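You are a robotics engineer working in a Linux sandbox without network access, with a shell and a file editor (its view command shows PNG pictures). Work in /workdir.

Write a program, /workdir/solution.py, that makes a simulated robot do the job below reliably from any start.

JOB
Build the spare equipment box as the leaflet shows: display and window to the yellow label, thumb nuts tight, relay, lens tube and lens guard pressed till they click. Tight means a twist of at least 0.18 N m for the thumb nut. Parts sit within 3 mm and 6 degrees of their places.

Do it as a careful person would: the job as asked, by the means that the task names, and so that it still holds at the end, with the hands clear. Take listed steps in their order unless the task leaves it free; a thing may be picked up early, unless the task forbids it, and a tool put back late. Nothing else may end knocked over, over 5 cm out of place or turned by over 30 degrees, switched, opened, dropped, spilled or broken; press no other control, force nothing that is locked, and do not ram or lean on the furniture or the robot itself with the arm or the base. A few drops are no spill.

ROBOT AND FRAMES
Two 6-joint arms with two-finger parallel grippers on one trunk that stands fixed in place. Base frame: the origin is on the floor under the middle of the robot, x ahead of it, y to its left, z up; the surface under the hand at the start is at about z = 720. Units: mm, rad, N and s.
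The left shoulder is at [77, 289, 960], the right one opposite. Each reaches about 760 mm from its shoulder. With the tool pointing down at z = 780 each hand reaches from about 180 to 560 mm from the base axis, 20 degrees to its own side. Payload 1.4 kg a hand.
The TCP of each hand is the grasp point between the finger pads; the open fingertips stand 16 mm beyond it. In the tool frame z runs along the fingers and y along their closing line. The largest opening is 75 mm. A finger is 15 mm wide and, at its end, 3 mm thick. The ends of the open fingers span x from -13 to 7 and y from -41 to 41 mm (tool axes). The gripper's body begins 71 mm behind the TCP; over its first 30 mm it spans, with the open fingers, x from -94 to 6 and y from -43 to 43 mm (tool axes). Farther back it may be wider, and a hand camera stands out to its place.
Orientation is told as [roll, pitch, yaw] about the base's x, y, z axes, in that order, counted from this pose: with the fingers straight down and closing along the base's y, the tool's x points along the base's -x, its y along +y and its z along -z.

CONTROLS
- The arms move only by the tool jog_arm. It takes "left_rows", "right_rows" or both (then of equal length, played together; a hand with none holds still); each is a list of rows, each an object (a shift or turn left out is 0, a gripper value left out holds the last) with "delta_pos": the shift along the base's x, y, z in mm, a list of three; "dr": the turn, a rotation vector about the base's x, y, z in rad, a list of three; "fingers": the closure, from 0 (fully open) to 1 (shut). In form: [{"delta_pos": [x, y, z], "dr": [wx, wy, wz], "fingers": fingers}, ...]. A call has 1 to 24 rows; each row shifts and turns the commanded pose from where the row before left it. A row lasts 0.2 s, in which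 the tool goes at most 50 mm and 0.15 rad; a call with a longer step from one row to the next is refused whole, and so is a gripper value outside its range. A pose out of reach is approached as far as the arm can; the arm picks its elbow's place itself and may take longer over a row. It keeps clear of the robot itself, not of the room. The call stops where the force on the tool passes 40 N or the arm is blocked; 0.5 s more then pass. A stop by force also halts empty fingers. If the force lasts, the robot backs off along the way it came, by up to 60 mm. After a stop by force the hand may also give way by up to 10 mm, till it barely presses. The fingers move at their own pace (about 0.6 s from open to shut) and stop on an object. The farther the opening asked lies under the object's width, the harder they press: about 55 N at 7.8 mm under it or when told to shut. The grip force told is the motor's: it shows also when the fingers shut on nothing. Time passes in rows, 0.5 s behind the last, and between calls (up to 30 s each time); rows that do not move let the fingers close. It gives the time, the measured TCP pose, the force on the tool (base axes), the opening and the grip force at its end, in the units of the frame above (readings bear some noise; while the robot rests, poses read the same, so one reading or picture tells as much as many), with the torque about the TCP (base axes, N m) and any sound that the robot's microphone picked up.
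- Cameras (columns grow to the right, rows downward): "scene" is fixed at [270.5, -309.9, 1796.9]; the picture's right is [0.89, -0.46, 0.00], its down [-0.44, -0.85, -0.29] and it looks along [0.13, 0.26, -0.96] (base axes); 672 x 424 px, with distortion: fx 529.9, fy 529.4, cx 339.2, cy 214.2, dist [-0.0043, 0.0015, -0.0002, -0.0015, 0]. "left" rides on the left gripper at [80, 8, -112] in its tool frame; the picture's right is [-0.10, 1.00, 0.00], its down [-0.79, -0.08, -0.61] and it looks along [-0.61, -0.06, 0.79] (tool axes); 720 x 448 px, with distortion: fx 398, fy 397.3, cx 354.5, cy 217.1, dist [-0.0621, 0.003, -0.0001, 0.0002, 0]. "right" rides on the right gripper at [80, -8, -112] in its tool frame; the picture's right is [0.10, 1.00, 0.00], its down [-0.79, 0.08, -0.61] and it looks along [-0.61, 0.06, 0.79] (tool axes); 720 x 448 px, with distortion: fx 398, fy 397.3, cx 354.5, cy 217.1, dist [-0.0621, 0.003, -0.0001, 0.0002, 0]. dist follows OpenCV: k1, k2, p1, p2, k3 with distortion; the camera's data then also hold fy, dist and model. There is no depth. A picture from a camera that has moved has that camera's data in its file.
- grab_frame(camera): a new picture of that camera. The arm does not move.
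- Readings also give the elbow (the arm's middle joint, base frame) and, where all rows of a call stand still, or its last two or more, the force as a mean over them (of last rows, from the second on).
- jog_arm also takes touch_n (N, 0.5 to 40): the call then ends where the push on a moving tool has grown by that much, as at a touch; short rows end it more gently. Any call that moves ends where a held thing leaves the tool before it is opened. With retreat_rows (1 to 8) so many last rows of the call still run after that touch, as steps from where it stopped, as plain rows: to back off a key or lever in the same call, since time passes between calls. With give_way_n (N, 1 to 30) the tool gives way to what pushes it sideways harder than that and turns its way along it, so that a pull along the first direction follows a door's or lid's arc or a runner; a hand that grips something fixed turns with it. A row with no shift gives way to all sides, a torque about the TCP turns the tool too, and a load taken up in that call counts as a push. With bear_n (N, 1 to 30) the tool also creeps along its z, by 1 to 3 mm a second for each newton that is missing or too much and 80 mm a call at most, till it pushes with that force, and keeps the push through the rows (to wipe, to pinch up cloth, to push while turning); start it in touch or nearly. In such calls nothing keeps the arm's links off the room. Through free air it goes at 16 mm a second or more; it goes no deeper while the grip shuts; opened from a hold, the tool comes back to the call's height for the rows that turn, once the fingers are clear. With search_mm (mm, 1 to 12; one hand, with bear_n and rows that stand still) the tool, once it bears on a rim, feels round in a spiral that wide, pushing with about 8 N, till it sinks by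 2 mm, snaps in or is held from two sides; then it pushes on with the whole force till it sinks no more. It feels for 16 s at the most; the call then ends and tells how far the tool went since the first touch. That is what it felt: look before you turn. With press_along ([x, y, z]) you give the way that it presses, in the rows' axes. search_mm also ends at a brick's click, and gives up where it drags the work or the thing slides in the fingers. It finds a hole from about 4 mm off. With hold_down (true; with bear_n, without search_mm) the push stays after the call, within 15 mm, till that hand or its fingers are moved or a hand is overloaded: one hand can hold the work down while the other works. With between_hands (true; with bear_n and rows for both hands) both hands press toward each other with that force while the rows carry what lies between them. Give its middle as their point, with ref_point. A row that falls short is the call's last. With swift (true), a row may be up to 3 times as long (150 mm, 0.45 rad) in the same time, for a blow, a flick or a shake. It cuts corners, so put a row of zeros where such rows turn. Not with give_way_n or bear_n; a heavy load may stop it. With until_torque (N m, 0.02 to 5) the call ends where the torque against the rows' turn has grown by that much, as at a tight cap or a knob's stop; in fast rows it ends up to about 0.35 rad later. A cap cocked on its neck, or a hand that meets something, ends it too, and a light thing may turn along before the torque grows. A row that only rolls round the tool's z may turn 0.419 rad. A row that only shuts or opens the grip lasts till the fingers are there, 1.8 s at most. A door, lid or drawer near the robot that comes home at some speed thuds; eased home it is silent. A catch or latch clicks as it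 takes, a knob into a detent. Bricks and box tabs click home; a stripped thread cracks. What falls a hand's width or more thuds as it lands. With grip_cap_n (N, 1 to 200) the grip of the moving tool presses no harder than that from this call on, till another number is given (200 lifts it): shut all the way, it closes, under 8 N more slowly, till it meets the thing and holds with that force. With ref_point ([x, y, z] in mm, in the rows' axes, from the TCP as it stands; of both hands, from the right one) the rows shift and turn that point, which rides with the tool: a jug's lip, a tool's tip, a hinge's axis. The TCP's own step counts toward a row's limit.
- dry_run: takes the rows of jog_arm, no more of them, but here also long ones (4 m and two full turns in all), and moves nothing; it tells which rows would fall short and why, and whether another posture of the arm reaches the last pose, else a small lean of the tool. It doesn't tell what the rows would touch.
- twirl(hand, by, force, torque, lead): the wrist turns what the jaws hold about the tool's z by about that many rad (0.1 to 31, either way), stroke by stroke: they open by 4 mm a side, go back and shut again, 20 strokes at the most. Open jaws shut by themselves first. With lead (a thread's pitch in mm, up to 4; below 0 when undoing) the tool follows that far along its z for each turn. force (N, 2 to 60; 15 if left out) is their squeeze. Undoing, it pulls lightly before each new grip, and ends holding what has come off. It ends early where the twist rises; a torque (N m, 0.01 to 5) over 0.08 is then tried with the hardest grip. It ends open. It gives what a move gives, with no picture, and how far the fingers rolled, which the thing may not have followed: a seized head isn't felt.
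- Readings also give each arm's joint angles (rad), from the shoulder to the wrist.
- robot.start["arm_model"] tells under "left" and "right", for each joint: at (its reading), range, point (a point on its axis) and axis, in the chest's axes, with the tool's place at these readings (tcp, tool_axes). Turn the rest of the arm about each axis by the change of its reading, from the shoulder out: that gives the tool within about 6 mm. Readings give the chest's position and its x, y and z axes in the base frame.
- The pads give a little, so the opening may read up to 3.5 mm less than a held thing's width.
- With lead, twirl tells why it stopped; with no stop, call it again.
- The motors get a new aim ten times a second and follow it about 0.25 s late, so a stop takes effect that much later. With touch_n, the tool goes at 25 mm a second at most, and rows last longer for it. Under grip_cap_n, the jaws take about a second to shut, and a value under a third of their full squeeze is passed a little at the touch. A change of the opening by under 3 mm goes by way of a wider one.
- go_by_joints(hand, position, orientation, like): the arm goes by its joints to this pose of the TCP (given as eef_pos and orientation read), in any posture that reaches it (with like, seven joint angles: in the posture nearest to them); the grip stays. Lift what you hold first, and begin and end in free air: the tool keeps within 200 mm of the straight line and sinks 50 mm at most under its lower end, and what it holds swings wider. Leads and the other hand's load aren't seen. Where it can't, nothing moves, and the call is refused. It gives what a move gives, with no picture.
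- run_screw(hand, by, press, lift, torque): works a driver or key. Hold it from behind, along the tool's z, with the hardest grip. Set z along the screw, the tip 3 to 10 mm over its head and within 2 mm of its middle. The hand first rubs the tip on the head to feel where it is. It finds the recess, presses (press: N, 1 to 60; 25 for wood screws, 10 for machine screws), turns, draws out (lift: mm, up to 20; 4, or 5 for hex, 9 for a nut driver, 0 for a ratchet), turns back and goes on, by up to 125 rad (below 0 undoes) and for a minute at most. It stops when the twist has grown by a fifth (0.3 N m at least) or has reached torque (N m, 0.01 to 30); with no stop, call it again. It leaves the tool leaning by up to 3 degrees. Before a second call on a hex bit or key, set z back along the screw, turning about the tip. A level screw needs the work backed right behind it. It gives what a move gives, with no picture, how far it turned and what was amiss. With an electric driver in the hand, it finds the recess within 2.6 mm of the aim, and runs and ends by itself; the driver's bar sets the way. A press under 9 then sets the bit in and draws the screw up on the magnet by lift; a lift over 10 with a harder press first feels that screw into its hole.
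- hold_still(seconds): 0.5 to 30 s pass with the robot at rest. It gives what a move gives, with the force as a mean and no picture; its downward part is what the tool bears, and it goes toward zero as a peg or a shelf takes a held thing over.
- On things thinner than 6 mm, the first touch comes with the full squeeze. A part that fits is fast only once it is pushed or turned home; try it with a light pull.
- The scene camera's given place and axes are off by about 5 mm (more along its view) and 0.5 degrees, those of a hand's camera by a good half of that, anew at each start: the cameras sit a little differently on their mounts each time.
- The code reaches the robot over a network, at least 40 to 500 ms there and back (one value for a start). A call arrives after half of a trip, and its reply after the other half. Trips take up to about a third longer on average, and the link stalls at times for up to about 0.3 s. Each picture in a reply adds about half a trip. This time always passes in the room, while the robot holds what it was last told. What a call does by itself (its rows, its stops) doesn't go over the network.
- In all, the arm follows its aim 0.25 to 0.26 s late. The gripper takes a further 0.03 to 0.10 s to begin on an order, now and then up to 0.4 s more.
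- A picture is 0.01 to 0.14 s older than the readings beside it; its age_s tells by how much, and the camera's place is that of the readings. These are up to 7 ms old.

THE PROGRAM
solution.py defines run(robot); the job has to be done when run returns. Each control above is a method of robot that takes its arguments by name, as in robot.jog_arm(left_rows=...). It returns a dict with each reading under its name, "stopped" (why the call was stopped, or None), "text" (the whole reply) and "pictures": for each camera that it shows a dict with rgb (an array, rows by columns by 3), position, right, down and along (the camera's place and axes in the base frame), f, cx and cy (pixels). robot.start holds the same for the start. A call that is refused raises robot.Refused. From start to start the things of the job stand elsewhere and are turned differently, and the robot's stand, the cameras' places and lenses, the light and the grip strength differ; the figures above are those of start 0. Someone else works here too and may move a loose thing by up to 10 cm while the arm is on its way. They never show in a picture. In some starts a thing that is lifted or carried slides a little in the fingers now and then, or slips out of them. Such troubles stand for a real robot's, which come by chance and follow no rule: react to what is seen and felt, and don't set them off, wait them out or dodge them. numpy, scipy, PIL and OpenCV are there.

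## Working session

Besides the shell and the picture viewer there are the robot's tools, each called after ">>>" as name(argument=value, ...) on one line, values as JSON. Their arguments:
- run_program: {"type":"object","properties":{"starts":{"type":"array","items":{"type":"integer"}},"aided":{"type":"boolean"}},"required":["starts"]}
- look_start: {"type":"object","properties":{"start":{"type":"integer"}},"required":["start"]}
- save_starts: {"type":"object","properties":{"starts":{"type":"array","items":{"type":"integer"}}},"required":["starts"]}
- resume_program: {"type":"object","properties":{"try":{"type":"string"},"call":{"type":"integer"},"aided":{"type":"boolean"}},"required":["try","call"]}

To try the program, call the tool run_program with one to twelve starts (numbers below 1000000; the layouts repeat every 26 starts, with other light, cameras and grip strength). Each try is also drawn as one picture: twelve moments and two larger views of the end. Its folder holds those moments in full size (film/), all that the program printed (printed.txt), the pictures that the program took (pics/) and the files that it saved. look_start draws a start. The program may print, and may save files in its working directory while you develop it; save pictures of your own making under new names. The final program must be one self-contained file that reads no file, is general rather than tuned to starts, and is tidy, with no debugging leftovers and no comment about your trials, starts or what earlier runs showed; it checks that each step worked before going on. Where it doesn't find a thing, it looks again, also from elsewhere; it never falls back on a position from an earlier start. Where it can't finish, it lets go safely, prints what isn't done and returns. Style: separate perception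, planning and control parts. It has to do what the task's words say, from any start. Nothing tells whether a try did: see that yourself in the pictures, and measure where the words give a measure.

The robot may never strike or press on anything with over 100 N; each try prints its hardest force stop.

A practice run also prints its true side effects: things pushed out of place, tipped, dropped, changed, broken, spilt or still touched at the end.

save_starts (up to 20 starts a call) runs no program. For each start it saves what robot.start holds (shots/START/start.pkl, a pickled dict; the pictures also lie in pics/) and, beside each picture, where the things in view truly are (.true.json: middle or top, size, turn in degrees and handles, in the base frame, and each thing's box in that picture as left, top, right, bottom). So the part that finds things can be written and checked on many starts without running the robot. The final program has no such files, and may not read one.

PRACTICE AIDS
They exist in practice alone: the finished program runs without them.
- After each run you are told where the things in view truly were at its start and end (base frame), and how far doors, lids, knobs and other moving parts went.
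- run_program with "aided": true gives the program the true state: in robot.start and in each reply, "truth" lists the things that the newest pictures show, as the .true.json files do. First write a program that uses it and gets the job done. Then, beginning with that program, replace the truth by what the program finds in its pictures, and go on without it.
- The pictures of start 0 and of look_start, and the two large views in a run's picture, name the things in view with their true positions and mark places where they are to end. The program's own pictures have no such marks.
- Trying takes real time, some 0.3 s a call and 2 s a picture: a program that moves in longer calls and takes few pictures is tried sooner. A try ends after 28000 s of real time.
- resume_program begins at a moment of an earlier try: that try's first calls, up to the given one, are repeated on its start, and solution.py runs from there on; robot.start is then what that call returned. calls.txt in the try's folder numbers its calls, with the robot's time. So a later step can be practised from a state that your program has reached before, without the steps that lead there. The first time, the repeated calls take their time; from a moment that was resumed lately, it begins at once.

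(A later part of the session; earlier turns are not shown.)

```bash
cd /workdir; cat src/s_steps.py
```

```text
# ======================================================================================
# Control: the steps of the job
# ======================================================================================

SEATED = 2.5
# Readings of the twist on a nut, which hold the wrist's friction: where it begins to bear, enough, aimed at.
NUT_BEARS, NUT_TIGHT, NUT_AIM = 0.2, 0.29, 0.36


class Builder(Mover):
    """Fits the parts in the leaflet's order and checks each of them."""

    def __init__(self, robot):
        super().__init__(robot)
        self.refusal, self.todo, self.tightened = robot.Refused, [seat for step in LEAFLET for seat in step], set()

    def build(self):
        self.persist(self.survey)
        self.persist(self.draw_bracket)
        while self.todo:
            self.persist(self.fit, self.todo[0])
            done = self.todo.pop(0)
            if done.finish == "screw" and self.todo[0].finish != "screw":
                for seat in LEAFLET[-2]:
                    self.persist(self.fit, seat)

    def persist(self, step, *arguments, tries=7):
        """Runs a step, and after a mishap frees the hands and runs it again."""
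        for left in reversed(range(tries)):
            try:
                self.free_hands()
                return step(*arguments)
            except (Trouble, self.refusal) as trouble:
                if not left:
                    raise Trouble(str(trouble)) from trouble

    def free_hands(self):
        for hand in self.hands.values():
            hand.rise(hand.safe_level - hand.tool.p[2])
            if hand.thing:
                self.set_aside(hand)

    def stand_clear(self):
        self.free_hands()
        for hand in self.hands.values():
            self.park(hand)

    def fit(self, seat):
        """Puts a part on its seat, or takes hold of the one that is there, and makes it fast."""
        self.find_strays()
        thing = occupant(self.belief, seat)
        hand = self.retake(thing, seat) if thing else self.insert(seat)
        thing = hand.thing
        if seat.finish == "screw":
            self.screw(hand, seat)
        else:
            self.push_home(hand, seat)
        hand.rise(max(seat.entry, hand.grip.clear) + 10)
        self.check_seated(hand, thing, seat)

    def bring(self, seat):
        """Stands up and moves parts until one for this seat can be taken straight to it. Gives that move."""
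        for _ in range(10):
            self.find_strays()
            pose = seat_pose(self.belief, seat)
            move, thing, picks = next_move(self.belief, self.room, seat, pose)
            if move and move.pose is pose:
                return move
            if move:
                self.carry(move)
            else:
                self.make_way(thing, picks)
        raise Trouble(f"the {seat.kind} can't be brought to its place")

    def retake(self, thing, seat):
        grips = seat_grips(self.belief, self.room(thing), thing, seat, self.belief.pose(thing), 25.0)
        if not grips:
            raise Trouble(f"the {thing.kind} on its seat is out of reach")
        return self.grasp(thing, min(grips.values(), key=lambda grip: grip.cost))

    def insert(self, seat):
        """Takes a part to its seat and lets it in past the rim."""
        move = self.bring(seat)
        hand = self.pick(move.thing, move.pick)
        hand.grip.opening = move.place.opening
        pose = nearest_fit(seat.kind, move.pose, (move.place.tool @ hand.load).yaw)
        self.travel(hand, hand.tool_for(pose.raised(seat.entry + 22)))
        score, count = self.look(hand)[1].get(self.one("bracket"), (0, 0))
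        if score < 0.2 and count > 25:
            self.one("bracket").misses = DOUBTED
            raise Trouble("the bracket is not where it was")
        self.enter(hand, seat)
        return hand

    def over(self, hand, seat, height):
        """The tool's pose with its load at this height over the seat."""
        return hand.tool_for(nearest_fit(seat.kind, seat_pose(self.belief, seat), hand.carried.yaw).raised(height))

    def height(self, hand, seat):
        return float(hand.carried.p[2] - seat_pose(self.belief, seat).p[2])

    def enter(self, hand, seat):
        """Strokes down until the load is past the rim. Each stroke is rehearsed in the air first.

        If the first strokes fail, the later ones try a ring round the aim."""
        for attempt in range(10):
            aside = rot_z(2.4 * attempt) @ (1.2 * (attempt > 2), 0, 0)
            for depth in (0, 11):
                hand.stroke(hand.reading_for(self.over(hand, seat, seat.entry + 3).shifted(aside)), depth)
                self.look(hand)
            if self.height(hand, seat) < seat.entry - 2.5 and (seat.finish == "screw" or self.sink(hand, seat)):
                return
        raise Trouble(f"the {seat.kind} did not go in")

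    def lower(self, hand, seat, height, pace=SLOW, **options):
        """Goes straight down to this height, keeping the level push that the arm has."""
        start = hand.tool
        first = hand.reading_for(start)
        push = (hand.command.p - first.p) * (1, 1, 0)
        hand.play([reading.shifted(push) for reading in hand.line(first, start.raised(height - self.height(hand, seat)), pace)], **options)

    def sink(self, hand, seat):
        """Lowers the load onto its seat. If it hangs on the way, lifts it out again and gives False."""
        if self.height(hand, seat) > 10:
            self.lower(hand, seat, 6, (8.0, 0.02), touch_n=15)
        if self.height(hand, seat) < 13:
            self.lower(hand, seat, -4)
        self.belief.loosen(self.belief.assembly(), 0.7, 0.3)
        self.look(hand)
        if self.height(hand, seat) < (SEATED if seat.finish == "rest" else seat.entry - 2.5):
            return True
        hand.move(hand.tool.raised(seat.entry + 4 - self.height(hand, seat)))
        return False

    def push_home(self, hand, seat):
        """Presses a part that has to click until it has, and lets go of the load on its seat."""
        if seat.finish == "click":
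            for force in (22, 30, 30):
                hand.play([hand.command] * 10, bear_n=force)
                if hand.clicks:
                    break
            self.belief.loosen(self.belief.assembly(), 0.7, 0.3)
            self.look(hand)
        elif self.height(hand, seat) > SEATED and not self.sink(hand, seat):
            self.enter(hand, seat)
        thing, height = hand.thing, self.height(hand, seat)
        pose = nearest_fit(seat.kind, seat_pose(self.belief, seat), hand.carried.yaw)
        self.let_go(hand, pose.raised(height * (height > SEATED)), "built", hand.grip.opening)
        if seat.finish == "click" and not hand.clicks:
            raise Trouble(f"the {thing.kind} did not click")

    def check_seated(self, hand, thing, seat):
        picture, scores = self.look(hand)
        score, count = scores.get(thing, (0, 0))
        if score < 0.3 and count > 15:
            thing.where, thing.misses = "table", DOUBTED
            raise Trouble(f"the {thing.kind} does not show on its seat")

    def screw(self, hand, seat):
        """Rolls the held nut down its stud stroke by stroke, till the twist rises and it can be tightened."""
        if self.height(hand, seat) > NUT_REST + 1:
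            self.lower(hand, seat, NUT_REST - 2)
        nut, base, height = hand.thing, seat_pose(self.belief, seat), np.clip(self.height(hand, seat), 0, NUT_REST)
        bears, hand.thing = nut in self.tightened, None
        self.belief.put(nut, base.raised(height), "built", 0.7, 0.5)
        low, high = roll_range(self.belief, hand.side, base)
        try:
            for stroke in range(int((NUT_REST + 3) / NUT_PITCH * 2 * np.pi / (high - low))):
                if bears and self.tighten(hand, nut):
                    nut.z = base.p[2]
                    return self.tightened.add(nut)
                start = roll_angle(hand.side, hand.tool, base)
                bears = bool(self.roll(hand, nut, low, 1.5, until_torque=NUT_BEARS)["stopped"])
                nut.z = max(nut.z - NUT_PITCH * (start - roll_angle(hand.side, hand.tool, base)) / (2 * np.pi), base.p[2])
                self.regrip(hand, nut, min(high, low + 1.6) if bears else high, look=bears or stroke % 3 == 0)
            raise Trouble("the nut does not get tight")
        finally:
            hand.set_fingers(NUT_OPENING)

    def roll(self, hand, nut, to, press=0.0, **options):
        """Rolls the hand round the nut to an angle from the arm's bearing."""
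        pose = self.belief.pose(nut).raised(-press)
        start = roll_angle(hand.side, hand.tool, pose)
        angles = np.linspace(start, to, int(abs(to - start) / 0.14) + 2)[1:]
        return hand.play([hand.reading_for(nut_tool(hand.side, pose, angle)) for angle in angles], **options)

    def regrip(self, hand, nut, to, look):
        hand.set_fingers(NUT_OPENING)
        self.roll(hand, nut, to)
        if look:
            self.belief.loosen(self.belief.assembly(), 0.5, 0.3)
            self.look(hand)
        hand.set_fingers(0)
        if abs(hand.opening - HOLDS["nut"][0].width + 1) > 4:
            nut.where, nut.misses = "table", DOUBTED
            raise Trouble("the fingers missed the nut")

    def tighten(self, hand, nut):
        """Turns on in small steps, reading the twist at rest after each. Gives whether it got high enough."""
        pose, twists = self.belief.pose(nut), [0.0]
        for angle in roll_angle(hand.side, hand.tool, pose) - 0.06 * np.arange(1, 14):
            twists.append(hand.play([hand.reading_for(nut_tool(hand.side, pose, angle))] * 3)[hand.side + "_moment"][2])
            if min(twists[-2:]) > NUT_AIM:
                break
        hand.play([hand.reading_for(nut_tool(hand.side, pose, angle + 0.12))])
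        return max(map(min, twists, twists[1:])) > NUT_TIGHT


def work(builder):
    try:
        builder.build()
    except Trouble as trouble:
        print(f"Stopped: {trouble}. Not fitted: {', '.join(seat.kind for seat in builder.todo)}.")
    try:
        builder.persist(builder.stand_clear, tries=3)
    except Trouble as trouble:
        print(f"The hands could not be taken clear: {trouble}.")


def run(robot):
    work(Builder(robot))
```

```bash
cd /workdir; cat src/p_hand.py src/q_watcher.py
```

```text
# ======================================================================================
# Control: one hand
# ======================================================================================

ROWS_PER_CALL = 24
# The longest step of a row: mm, rad.
FAST, CARRY, NEAR, SLOW = (45.0, 0.14), (32.0, 0.1), (16.0, 0.06), (4.0, 0.02)
LEAD_IN = np.array([0.012, 0, 0, 0, 0.01, 0.03])


class Trouble(Exception):
    """A step did not go as planned."""


def paced(path, pace):
    """Poses along path(0 to 1) that start and end softly and keep within the pace."""
    poses = [path(share) for share in np.linspace(0, 1, 9)]
    steps = max(max(norm(b.p - a.p) / pace[0], norm(vector_of(b.R @ a.R.T)) / pace[1]) for a, b in zip(poses, poses[1:]))
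    count = int(8 * 1.4 * steps) + 1
    times = np.arange(1, count + 1) / count
    return [path(share) for share in 0.3 * times + 0.7 * (1 - np.cos(np.pi * times)) / 2]


def eased(side, readings):
    """The readings after the first, with more rows wherever a nearly straight elbow would turn fast."""
    joints = [inverse(side, reading) for reading in readings]
    elbows = [STRAIGHT_ELBOW if q is None else q[2] for q in joints]
    rows = []
    for a, b, before, after in zip(readings, readings[1:], elbows, elbows[1:]):
        count = int(abs(after - before) / 0.05) + 1 if min(before, after) < EASY_ELBOW else 1
        rows += [between(a, b, (n + 1) / count) for n in range(count)]
    return rows + rows[-1:] * (2 if min(elbows[-6:]) < EASY_ELBOW else 0)


class Hand:
    """Moves one arm. It is given true poses and works out the readings that belong to them."""

    def __init__(self, robot, side, belief):
        self.robot, self.side, self.belief = robot, side, belief
        self.thing, self.grip, self.seen_load, self.held_width, self.camera_twists = None, None, None, 0.0, []
        self.take(robot.start)
        self.command, self.parked, self.safe_level, self.clicks = self.read, False, 0.0, 0

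    def listen(self, reply):
        heard = [line for line in reply["text"].splitlines() if "heard" in line]
        self.clicks += any(sound in line for line in heard for sound in ("snap", "click"))
        return reply

    def take(self, reply):
        self.read, self.joints = tool_of(self.side, reply), joints_of(self.side, reply)
        self.opening = reply[self.side + "_opening"]
        self.belief.note_joints(self.side, self.joints)

    @property
    def tool(self):
        return self.belief.true_tool(self.side, self.read, self.joints)

    @property
    def load(self):
        """The held part's pose in the tool's frame."""
        return self.belief.mount(self.side) @ self.seen_load

    @property
    def carried(self):
        """The held part's pose."""
        return self.tool @ self.load

    def tool_for(self, pose):
        """The tool's pose at which the held part has this one."""
        return pose @ self.load.inv()

    def reading_for(self, tool):
        found = self.belief.joints_at(self.side, tool)
        return forward(self.side, found[1]) if found else self.read @ self.tool.inv() @ tool

    def jog(self, rows, **options):
        """Plays rows, after which the command is where the tool stands. Notices if the load has gone."""
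        reply = self.listen(self.robot.jog_arm(**{self.side + "_rows": rows}, **options))
        self.take(reply)
        self.command, self.parked = self.read, False
        if self.thing and (self.opening < self.held_width - 4 or "left the tool" in (reply["stopped"] or "")):
            thing, self.thing, pose = self.thing, None, self.carried
            self.belief.put(thing, upright(*pose(thing.shape.middle)[:2], yaw=pose.yaw), "lost")
            raise Trouble(f"the {thing.kind} slipped from the fingers")
        return reply

    def play(self, readings, fingers=None, **options):
        """Plays a row for each reading. Gives the last reply."""
        poses = [self.command, *readings]
        rows = [{"delta_pos": (b.p - a.p).tolist(), "dr": vector_of(b.R @ a.R.T).tolist()} for a, b in zip(poses, poses[1:])]
        if fingers is not None:
            rows[0]["fingers"] = float(np.clip(1 - fingers / FULL_OPENING, 0, 1))
        for first in range(0, len(rows), ROWS_PER_CALL):
            reply = self.jog(rows[first:first + ROWS_PER_CALL], **options)
            if reply["stopped"] or "out of reach" in reply["text"]:
                return reply
        if "bear_n" not in options:
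            self.command = poses[-1]
        return reply

    def line(self, start, tool, pace):
        """The readings for a straight move from the reading `start` to the true pose `tool`."""
        q = inverse(self.side, start)
        first = self.belief.true_tool(self.side, start, self.joints if q is None else q)
        return paced(lambda share: self.reading_for(between(first, tool, share)), pace)

    def swing(self, start, tool, pace):
        """The readings for a move in which the joints turn evenly."""
        a, b = inverse(self.side, start), inverse(self.side, self.reading_for(tool))
        if a is None or b is None:
            return self.line(start, tool, pace)
        return paced(lambda share: forward(self.side, a + share * (b - a)), pace)

    def glide(self, readings, fingers=None):
        """A move through free air. A stretched arm is moved gently and given time to come to rest."""
        reply = self.play(eased(self.side, [self.command, *readings]), fingers)
        if reply["stopped"] or norm(self.read.p - readings[-1].p) > 25:
            raise Trouble(f"the {self.side} hand did not get to its place: {reply['stopped'] or 'out of reach'}")
        self.command = between(self.command, self.read, 0.6)

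    def move(self, tool, pace=NEAR, fingers=None):
        self.glide(self.line(self.command, tool, pace), fingers)

    def stroke(self, goal, depth=0.0):
        """Comes down to the reading `goal` and on by depth, always from the same side, as the joints have play."""
        top = goal.raised(10)
        aside = forward(self.side, inverse(self.side, top) + LEAD_IN)
        rows = [self.command.raised(max(top.p[2] - self.command.p[2], 0))] * 2 + [aside, aside, between(aside, top, 0.6), top]
        rows += [goal.raised(height) for height in np.linspace(10, -depth, int(depth / 3.5) + 4)[1:]]
        return self.play(rows) if depth else self.glide(rows)

    def travel(self, ends, goal, fingers=None):
        """Up to the first end, across to the second and down to the goal."""
        pace = CARRY if self.thing else FAST
        readings = self.line(self.command, ends[0], pace)
        readings += self.swing(readings[-1], ends[1], pace)
        self.safe_level = 0.0
        self.glide(readings + self.line(readings[-1], goal, pace), fingers)
        self.safe_level = goal.p[2]

    def rise(self, height):
        """Goes straight up by this height, or as far as the arm reaches."""
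        for by in np.arange(height, 3, -6):
            if joints_for(self.belief, self.side, self.tool.raised(by)) is not None:
                return self.move(self.tool.raised(by))

    def set_fingers(self, opening, **options):
        return self.play([self.command] * 2, opening, **options)

    def picture(self):
        """Takes a picture. The camera's told pose is off by a steady twist, but else it is the newest reading."""
        data = self.listen(self.robot.grab_frame(camera=self.side))["pictures"][self.side]
        told, camera = told_camera(data), self.read @ MOUNTS[self.side]
        self.camera_twists.append([*(camera.p - told.p), *vector_of(camera.R @ told.R.T)])
        self.read = told.moved(np.median(self.camera_twists, 0), told.p) @ MOUNTS[self.side].inv()
        picture = Picture(self.side, data, self.read, self.joints, self.opening)
        mask_gripper(picture, self.belief.mount(self.side))
        self.belief.aim(picture)
        return picture


# ======================================================================================
# Control: moving about and looking
# ======================================================================================

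# Tool poses as polar_tool takes them: bearing, radius, height, tilt, roll.
PARK = (-0.9, 250, 980)
SURVEY_VIEWS = [(-1.0, 260, 970, 0, 0.3), (-0.65, 230, 980, 0, 0), (-0.3, 215, 950, -0.2, 0), (0.15, 230, 980, 0, 0),
                (0.5, 215, 950, -0.2, 0), (0.95, 230, 980, 0, 0), (0.9, 330, 930, 0.3, 0.6), (0.6, 380, 950, 0.25, 0),
                (0.6, 420, 910, 0, -1.3), (0.55, 520, 900, 0.55, 0), (0.1, 520, 900, 0.55, 0), (0.15, 420, 910, 0, 1.3),
                (0.1, 380, 950, 0.25, 0), (-0.35, 520, 900, 0.55, 0), (-0.45, 380, 950, 0.25, 0)]


class Watcher:
    """Both hands and what their cameras have learnt of the table."""

    def __init__(self, robot):
        self.belief = Belief()
        self.hands = {side: Hand(robot, side, self.belief) for side in SIDES}
        self.clutter, self.table_colours, self.scans = Clutter(*np.zeros((2, *FLOOR.size[::-1]), np.uint8)), {}, 0

    def one(self, kind):
        return self.belief.of_kind(kind)[0]

    def room(self, without=None):
        return Room(self.clutter, {thing: self.belief.pose(thing) for thing in self.belief.standing([without])})

    def travel(self, hand, goal, opening=None):
        """Takes one hand to a pose in free air, with the other hand out of the way."""
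        for other in self.hands.values():
            if other is not hand:
                self.park(other)
        self.cross(hand, goal, opening)

    def cross(self, hand, goal, opening=None):
        load = hand.load(hand.thing.shape.skin) if hand.thing else ()
        ends = plan_route(self.belief, self.room(), hand.side, hand.tool, goal, max(hand.opening, opening or 0), load)
        if ends is None:
            raise Trouble("there is no clear way for the arm")
        hand.travel(ends, goal, opening)

    def park(self, hand):
        if not hand.parked:
            self.cross(hand, polar_tool(hand.side, *PARK))
            hand.parked = True

    def look(self, hand, ignored=()):
        """Takes a picture and learns from it; a second one if it agrees badly. Gives it and each seen part's score."""
        for last in (False, True):
            picture, kept = hand.picture(), (self.belief.mean.copy(), self.belief.cov.copy())
            picture.table = self.table_colours.get(hand.side)
            held = [(hand.thing.shape, picture.pose @ hand.seen_load)] if hand.thing else []
            scores = self.belief.observe(picture, held, ignored)
            if last or overall(scores) > 0.3 or sum(count for _, count in scores.values()) < 50:
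                break
            self.belief.mean, self.belief.cov = kept
            self.belief.shake(hand.side, 3)
        for thing, (score, count) in scores.items():
            thing.misses = 0 if score > 0.4 else thing.misses + (score < 0.2 and count > 25)
        if hand.thing:
            hand.seen_load = picture.pose.inv() @ follow_load(picture, hand.thing.shape, picture.pose @ hand.seen_load).pose
        return picture, scores

    def look_from(self, view, ignored=()):
        side, tool = view
        self.travel(self.hands[side], tool, 0)
        return self.look(self.hands[side], ignored)[0]

    def scan(self):
        """Pictures of the whole table from both hands, each time from somewhat other bearings."""
        turn, self.scans = 0.15 * np.sin(2.0 * self.scans), self.scans + 1
        return [self.look_from((side, polar_tool(side, bearing + turn, *rest))) for side in SIDES for bearing, *rest in SURVEY_VIEWS]

    def survey(self):
        """Learns the hands' errors, the places of the parts and what else stands on the table."""
        for _ in range(3):
            pictures = self.scan()
            self.table_colours = {side: table_colour([p for p in pictures if p.side == side]) for side in SIDES}
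            for picture in pictures:
                picture.table = self.table_colours[picture.side]
            if map_table(self.belief, pictures):
                break
        else:
            raise Trouble("the bracket is not to be found")
        self.clutter = Clutter(*clutter_map(pictures, self.belief.placed(self.belief.standing())))
        for thing in self.belief.standing():
            self.face(thing, pictures)
        if any(thing.where == "lost" for thing in self.belief.things):
            self.search_table()

    def search_table(self):
        """Looks over the whole table again for the parts that are lost."""
        lost = [thing for thing in self.belief.things if thing.where == "lost"]
        pictures = self.scan()
        for thing in lost:
            fit = locate(self.belief, pictures, thing, WORK_AREA, LOW_LEVELS)
            if fit.weight > FOUND:
                self.adopt(thing, fit.pose, pictures)

    def seek(self, thing, radius=110.0):
        """Looks for a part round the place where it was, from several sides, and else all over the table."""
        centre, pictures = footing(thing.kind, self.belief.pose(thing)), []
        grid = Grid(centre[:2] - radius - thing.shape.radius, centre[:2] + radius + thing.shape.radius)
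        ignored = self.belief.assembly() if thing.kind == "bracket" else [thing]
        for view in viewpoints(self.belief, centre)[:5]:
            pictures.append(self.look_from(view, ignored))
            if len(pictures) > 1:
                fit = locate(self.belief, pictures, thing, grid, levels_near(self.belief, thing), seats_for(self.belief, thing))
                if fit.weight > (0.5 if len(pictures) < 4 else FOUND):
                    return self.adopt(thing, fit.pose, pictures)
        thing.where = "lost"
        self.search_table()
        if thing.where == "lost":
            raise Trouble(f"the {thing.kind} is not to be found")

    def adopt(self, thing, pose, pictures):
        """Takes a part to be at a pose where these pictures show it. The bracket takes along what is built on it."""
        if thing.kind == "bracket":
            old = self.belief.pose(thing)
            pose = upright(*pose.p, old.yaw + wrap(pose.yaw - old.yaw, np.pi))
            self.belief.move_assembly(pose)
        else:
            self.belief.put(thing, pose)
        self.clutter = self.clutter.without(pose(thing.shape.corners))
        self.belief.observe(pictures[-1])
        self.face(thing, pictures)

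    def face(self, thing, pictures):
        """Makes sure on which side a part has its front, if it has one, and looks from there if need be."""
        def evidence_in(some):
            return front_evidence(some, thing.kind, self.belief.pose(thing), self.belief.placed(self.belief.standing([thing])))

        if thing.kind in FRONTS and thing.lie is None:
            evidence = evidence_in(pictures)
            for view in side_views(self.belief, self.belief.pose(thing))[:5]:
                if abs(evidence) < 1.5:
                    evidence += evidence_in([self.look_from(view)])
            if abs(evidence) < 0.5:
                thing.misses = DOUBTED
            elif evidence < 0:
                self.belief.turn_round(thing)

    def find_strays(self):
        """Seeks each loose part that is lost or has failed to show where it was believed to be."""
        for thing in self.belief.things:
            if thing.where == "lost" or (thing.where == "table" and thing.misses >= DOUBTED):
                self.seek(thing)
```

```bash
cd /workdir; cat src/l_grips.py src/n_leaflet.py
```

```text
# ======================================================================================
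# Planning: grips
# ======================================================================================

@dataclass(frozen=True)
class Hold:
    """Where a part can be pinched. The fingers stay above `floor` and go `ahead` of the point `at`.

    `across` is their closing line, if only one fits."""
    width: float
    floor: float
    across: float = None
    at: tuple = (0.0, 0.0)
    cost: float = 0.0
    ahead: float = 0.0


ALONG_X, ALONG_Y = 0.0, np.pi / 2
HOLDS = {
    "damper": [Hold(20, 3.5)],
    "sleeve": [Hold(14, 22), Hold(14, 31, cost=0.5)],
    "nut": [Hold(25, 4.5)],
    "cell": [Hold(14, 14)],
    "drier": [Hold(18, 14)],
    "relay": [Hold(18, 14, ALONG_Y), Hold(24, 14, ALONG_X, ahead=3.5)],
    "tube": [Hold(16, 7)],
    "guard": [Hold(26, 3.5)],
    "gauge": [Hold(39.5, 18, ALONG_Y), Hold(9.5, 37, cost=3)],
    "plate": [Hold(46.7, 6.5, ALONG_Y, GAUGE_SEAT), Hold(23.4, 6.5, at=DRIER_SEAT, cost=3),
              Hold(19.6, 6.5, at=CELL_SEAT, cost=3), Hold(3.5, 6.5, ALONG_X, (-36.8, -26.0), 5), Hold(3.5, 6.5, ALONG_X, (36.8, -26.0), 5)],
    "hood": [Hold(15, 53, ALONG_Y, (0.0, HOOD_HANDLE_Y)), Hold(44, 53, ALONG_X, (0.0, HOOD_HANDLE_Y), cost=0.5)],
    "bracket": [Hold(5, 27, at=stud) for stud in STUDS],
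}
ORIENTED = ("plate", "gauge", "hood")
TILTS = np.radians([0, 10, 20, 28, 35, 41, 46, *range(50, 69, 2)])
BUILD_TILTS = TILTS[:1]
# Tilts a quarter turn apart at which both the camera and the gripper's body clear the table.
TIPPED = {np.radians(a): np.radians(b) for a, b in ((52, -38), (-38, 52))}
LOWEST_PINCH = 11.5
NUT_REST, NUT_PITCH, NUT_OPENING = 6.0, 1.0, 35.0
HEADINGS = np.radians(np.arange(-105, 106, 15))
PICK_GAPS, RELEASE_GAPS = (10.0, 6.5, 4.0), (5.0, 3.0)


@dataclass
class Grip:
    """A hand's way to hold a part at one pose.

    `up` is the upward direction in the part's frame, `clear` how far the hand must rise to be over the part."""
    side: str
    hold: Hold
    tilt: float
    heading: float
    tool: Pose
    opening: float
    up: np.ndarray
    clear: float
    blockers: set
    cost: float
    key: tuple


def holds_at(kind, pose):
    """The level frame in which a part at this pose has its holds, and the holds."""
    if not toppled(pose):
        return pose, HOLDS[kind]
    on_head = pose.lean > 2.4
    x, y, _ = pose.R[:, 0 if on_head else 2]
    frame = upright(*footing(kind, pose), np.arctan2(y, x))
    length, width, height = np.ptp(frame.inv()(pose(SHAPES[kind].corners)), axis=0)
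    floor = max(height / 2, LOWEST_PINCH) - 9.5
    if not on_head:
        return frame, [Hold(width, floor, ALONG_Y)]
    return frame, [Hold(width, floor)] if HOLDS[kind][0].across is None else [Hold(width, floor, ALONG_Y), Hold(length, floor, ALONG_X)]


def grip_tool(hold, frame, heading, tilt):
    axes = tool_axes(heading, tilt)
    height = hold.floor + 7 * np.cos(tilt) + 6.5 * abs(np.sin(tilt))
    return Pose(frame((*hold.at, height)) + rot_z(heading)[:, 0] * hold.ahead - axes @ PINCH, axes)


def make_grip(belief, room, thing, pose, side, hold, heading, tilt, gaps, rise, tool=None):
    """This grip with its best opening, or None if the arm can't take it and rise from it.

    Two grips with the same key hold a part in the same way."""
    tool = tool or grip_tool(hold, holds_at(thing.kind, pose)[0], heading, tilt)
    joints = [joints_for(belief, side, tool.raised(z)) for z in (0, rise)]
    if any(q is None for q in joints):
        return None
    bend = min(q[2] for q in joints) - STRAIGHT_ELBOW
    cost = hold.cost + 3 * abs(tilt) + 0.3 * joints[0][5] ** 2 + abs(joints[0][4]) + 6 * max(0.55 - bend, 0)
    key = side, hold, tilt, round(np.degrees(heading - pose.yaw)) % 360 if thing.kind in ORIENTED else 0
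    clear = pose(thing.shape.corners)[:, 2].max() - tool(one_finger())[:, 2].min() + 4
    if hand_touches(side, tool, hold.width + 3, thing.shape, pose):
        return None
    best, when_shut = None, room.blockers(tool(finger_points(hold.width)), FINGER_MARGIN)
    for number, gap in enumerate(gaps):
        opening = min(hold.width + 2 * gap, FULL_OPENING)
        blockers = room.hand_blockers(side, tool, opening) | when_shut
        if FIXED not in blockers and not hand_touches(side, tool, opening, thing.shape, pose):
            hindrance = 10 * len(blockers) + np.sqrt(room.clutter.grazed(tool(finger_points(opening))))
            grip = Grip(side, hold, tilt, heading, tool, opening, pose.R[2], clear, blockers, cost + number + hindrance, key)
            best = grip if best is None or grip.cost < best.cost else best
            if not hindrance:
                break
    return best


def headings_for(side, hold, frame):
    if hold.across is None:
        return polar_of(side, frame((*hold.at, 0)))[0] + HEADINGS
    return frame.yaw + hold.across + np.array([-1, 1]) * np.pi / 2


def grips_at(belief, room, thing, pose, tilts=TILTS, gaps=PICK_GAPS, rise=50.0):
    """The grips that can take the part at this pose or leave it there, the best first.

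    A small part at the end of the arm's reach is pinched high up with the very fingertips."""
    def grips_with(holds):
        for side, hold in itertools.product(SIDES, holds):
            for heading in headings_for(side, hold, frame):
                made = (make_grip(belief, room, thing, pose, side, hold, heading, tilt, gaps, rise) for tilt in tilts)
                yield from itertools.islice(filter(None, made), 3)

    frame, holds = holds_at(thing.kind, pose)
    grips = list(grips_with(holds))
    if not grips and thing.shape.radius < 60 and len(tilts) > 1:
        top = pose(thing.shape.hulls[0])[:, 2].max() - frame.p[2]
        grips = grips_with([replace(hold, floor=max(hold.floor, top - 9), ahead=-5.0) for hold in holds])
    return sorted(grips, key=lambda grip: grip.cost)


def tipping_grips(belief, room, thing, pose):
    """The grips with which a toppled part can be tipped a quarter turn towards upright, the best first."""
    frame, holds = holds_at(thing.kind, pose)
    grips = []
    for side, hold, tilt in itertools.product(SIDES, holds, TIPPED):
        for heading in headings_for(side, hold, frame):
            quarter = tool_axes(heading, TIPPED[tilt]) @ tool_axes(heading, tilt).T
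            after = head_up(thing.kind, resting(thing.kind, quarter @ pose.R, np.zeros(3)))
            if after.lean < pose.lean - 0.7:
                short = max(LOWEST_PINCH - after(thing.shape.middle)[2], 0)
                tool = grip_tool(hold, frame, heading, tilt).shifted(short * quarter[2])
                grips.append(make_grip(belief, room, thing, pose, side, hold, heading, tilt, PICK_GAPS, 40.0, tool))
    return sorted(filter(None, grips), key=lambda grip: grip.cost)


def followed(grip, planned, pose):
    """The tool's pose for a grip that was planned with the part at another pose."""
    if grip.hold.across is None:
        return grip.tool.shifted(pose((*grip.hold.at, 0)) - planned((*grip.hold.at, 0)))
    return pose @ planned.inv() @ grip.tool


def nut_tool(side, pose, angle):
    """The tool's pose on a nut, rolled by an angle from the arm's bearing."""
    return grip_tool(HOLDS["nut"][0], pose.raised(0.5), polar_of(side, pose.p)[0] + angle, 0.0)


def roll_angle(side, tool, pose):
    """The angle by which a tool on a nut is rolled from the arm's bearing."""
    return wrap(np.arctan2(-tool.R[1, 0], -tool.R[0, 0]) - polar_of(side, pose.p)[0])


def can_roll(belief, side, pose, angle):
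    joints = joints_for(belief, side, nut_tool(side, pose.raised(NUT_REST), angle))
    return joints is not None and joints[2] > STRAIGHT_ELBOW + 0.2


def roll_range(belief, side, pose):
    """The least and the greatest angle to which the hand can roll round a nut at this pose."""
    def limit(angles):
        return max(itertools.takewhile(lambda angle: can_roll(belief, side, pose, angle), angles), key=abs, default=angles[0])

    return limit(np.linspace(-0.4, -1.6, 13)), limit(np.linspace(0.4, 1.6, 13))


def best_by_key(grips):
    return {grip.key: grip for grip in reversed(grips) if not grip.blockers}


# ======================================================================================
# Planning: carrying a part
# ======================================================================================

SPOT_GRID = Grid((230, -680), (710, 640), 12).points.reshape(-1, 2)
EASY_REACH, UPRIGHT_REACH = (260.0, 450.0), 462.0


@dataclass
class Move:
    """One hand takes a part with one grip and leaves it at a pose with the matching one."""
    thing: Thing
    pick: Grip
    place: Grip
    pose: Pose


def free_spots(room, thing, giver, takers, reserved, near, most=14):
    """Places on the table for a part, within the giver's reach and as near to a taker as may be."""
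    spare = room.clearance(reserved)[floor_cells(SPOT_GRID)] - thing.shape.radius
    reach = {side: np.linalg.norm(SPOT_GRID - ARM_BASE[side][:2], axis=1) for side in SIDES}
    awkward = {side: np.abs(r - np.clip(r, *EASY_REACH)) for side, r in reach.items()}
    cost = (np.minimum.reduce([awkward[side] for side in takers]) / 10 + awkward[giver] / 40
            + np.maximum(45 - spare, 0) / 5 + np.linalg.norm(SPOT_GRID - near[:2], axis=1) / 400)
    spots = []
    for n in np.argsort(cost):
        if spare[n] > 10 and all(norm(SPOT_GRID[n] - spot) > 35 for spot in spots):
            spots.append(SPOT_GRID[n])
            if len(spots) == most:
                break
    return spots


def table_places(belief, room, thing, pose, pick, spot, tilt):
    """The ways in which a part held with this grip can be put down at a spot with this tilt, the best first."""
    for turn in sorted(HEADINGS, key=abs):
        heading = polar_of(pick.side, spot)[0] + turn
        there = resting(thing.kind, tool_axes(heading, tilt) @ tool_axes(pick.heading, pick.tilt).T @ pose.R, np.array([*spot, TABLE_Z]))
        place = make_grip(belief, room, thing, there, pick.side, pick.hold, heading, tilt, RELEASE_GAPS[:1], 50.0,
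                          there @ pose.inv() @ pick.tool)
        if place and not place.blockers:
            yield Move(thing, pick, place, there)


def table_move(belief, room, thing, picks, suits=None, takers=SIDES, reserved=(), tipped=False):
    """A move with one of these grips to a free spot, and to a pose that suits what comes next; or None."""
    pose = belief.pose(thing)
    for pick in sorted(best_by_key(picks).values(), key=lambda grip: grip.cost + 4 * (grip.side not in takers))[:5]:
        for spot in free_spots(room, thing, pick.side, takers, reserved, pose.p):
            for move in table_places(belief, room, thing, pose, pick, spot, TIPPED[pick.tilt] if tipped else pick.tilt):
                if suits is None or suits(head_up(thing.kind, move.pose)):
                    return move
                if pick.hold.across is None and thing.kind not in ORIENTED and not toppled(move.pose):
                    break
    return None


def in_the_way(room, move):
    """The parts that keep a part from being put down as planned."""
    floor = move.pose(move.thing.shape.skin) * (1, 1, 0) + (TABLE_Z + 6) * UP
    return (room.blockers(floor, BODY_MARGIN) | room.hand_blockers(move.place.side, move.place.tool, move.place.opening)) - {FIXED}


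def return_move(belief, room, thing, grip, load):
    """The move that puts a held part on a free spot the way it was taken up, or None."""
    pose = grip.tool @ load
    pose = Pose(pose.p, rot_of(np.cross(pose.R @ grip.up, UP)) @ pose.R)
    grip = replace(grip, tool=pose @ load.inv())
    spots = free_spots(room, thing, grip.side, [grip.side], (), pose.p)
    return next((move for spot in spots for move in table_places(belief, room, thing, pose, grip, spot, grip.tilt)), None)


def righting_move(belief, room, thing):
    """The next move towards standing a toppled part up, or None; and the grips that were thought of."""
    def can_go_on(pose):
        return not toppled(pose) or best_by_key(tipping_grips(belief, room, thing, pose))

    pose = belief.pose(thing)
    move = table_move(belief, room, thing, tipping_grips(belief, room, thing, pose), can_go_on, tipped=True)
    picks = grips_at(belief, room, thing, pose)
    return move or table_move(belief, room, thing, picks, can_go_on), picks


def seating_move(belief, room, thing, pose, places):
    """The next move towards one of these grips on a seat at this pose, or None; and the grips that were thought of.

    If there is no other way, small parts may have to be cleared from the spot where the move ends."""
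    def staging(among):
        def can_go_on(there):
            return (min(polar_of(side, there.p)[1] for side in takers) < UPRIGHT_REACH + 60
                    and set(places) & set(best_by_key(grips_at(belief, among, thing, there, BUILD_TILTS))))

        return table_move(belief, among, thing, picks, can_go_on, takers)

    picks, takers = grips_at(belief, room, thing, belief.pose(thing)), {grip.side for grip in places.values()}
    moves = [Move(thing, pick, places[key], pose) for key, pick in best_by_key(picks).items() if key in places]
    if moves:
        return min(moves, key=lambda move: move.pick.cost + move.place.cost), picks
    return places and (staging(room) or staging(room.tidied())), picks


# ======================================================================================
# Planning: the leaflet
# ======================================================================================

@dataclass(frozen=True)
class Seat:
    """A part's place on another one, how far above it the two first meet, and how it is made fast."""
    kind: str
    base: str
    at: tuple
    entry: float
    finish: str = "rest"


LEAFLET = [
    [Seat("damper", "bracket", (x, y, 20.0), 82.0) for x, y in STUDS],
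    [Seat("plate", "bracket", (0.0, 0.0, 35.0), 67.0)],
    [Seat("gauge", "plate", (*GAUGE_SEAT, 4.4), 9.0)],
    [Seat("relay", "plate", (*RELAY_SEAT, 4.4), 9.0, "click")],
    [Seat("cell", "plate", (*CELL_SEAT, 4.4), 10.0)],
    [Seat("drier", "plate", (*DRIER_SEAT, 4.4), 10.0)],
    [Seat("tube", "gauge", (0.0, 0.0, 35.4), 6.5, "click")],
    [Seat("sleeve", "bracket", (x, y, 39.5), 62.5) for x, y in STUDS],
    [Seat("hood", "bracket", (0.0, 0.0, 38.9), 16.5)],
    [Seat("nut", "bracket", (x, y, 88.5), 13.5, "screw") for x, y in STUDS],
    [Seat("guard", "tube", (0.0, 0.0, 14.4), 9.5, "click")],
]


def seat_pose(belief, seat):
    return belief.pose(belief.of_kind(seat.base)[0]) @ Pose(seat.at)


def nearest_fit(kind, pose, yaw):
    """Of all turns in which the part sits right at this pose, the one nearest to yaw."""
    turn = 0.0 if kind in ORIENTED else yaw - pose.yaw
    return pose @ Pose(R=rot_z(turn - wrap(turn, np.pi) if kind == "relay" else turn))


def seats_for(belief, thing):
    """The poses at which a loose part would lie had it fallen into a seat of its kind."""
    seats = [seat for step in LEAFLET for seat in step if seat.kind == thing.kind and belief.of_kind(seat.base)[0] in belief.assembly()]
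    return [seat_pose(belief, seat).raised(rise) for seat in seats if occupant(belief, seat) in (None, thing)
            for rise in ((0,) if seat.finish == "rest" else (0, 5))]


def occupant(belief, seat):
    """The part that stands in this seat, past its rim and turned the right way, or None."""
    goal = seat_pose(belief, seat)
    for thing in belief.of_kind(seat.kind):
        pose = belief.pose(thing)
        if (thing in belief.standing() and thing.lie is None and norm((pose.p - goal.p)[:2]) < 3.5 and -4 < pose.p[2] - goal.p[2] < seat.entry
                and abs(wrap(pose.yaw - nearest_fit(seat.kind, goal, pose.yaw).yaw)) < 0.1):
            return thing
    return None


def seat_grips(belief, room, thing, seat, pose, rise):
    """By their keys, the grips with which a part can be held at this pose on its seat and made fast there."""
    grips = grips_at(belief, room, thing, pose, BUILD_TILTS, RELEASE_GAPS, rise)
    sides = [side for side in SIDES if seat.finish != "screw" or can_roll(belief, side, pose, 0.0)]
    return best_by_key([grip for grip in grips if grip.side in sides])


def next_move(belief, room_without, seat, pose):
    """The next move towards filling a seat at this pose, or None; the part it is about, and its grips."""
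    options = []
    for thing in sorted((t for t in belief.of_kind(seat.kind) if t.where == "table"), key=lambda t: norm(belief.pose(t).p - pose.p)):
        room = room_without(thing)
        if thing.lie is None:
            move, picks = seating_move(belief, room, thing, pose, seat_grips(belief, room, thing, seat, pose, seat.entry + 25))
        else:
            move, picks = righting_move(belief, room, thing)
        options.append((move, thing, picks))
        if move and move.pose is pose:
            return options[-1]
    return max(options, key=lambda option: (bool(option[0]), bool(option[2])))
```

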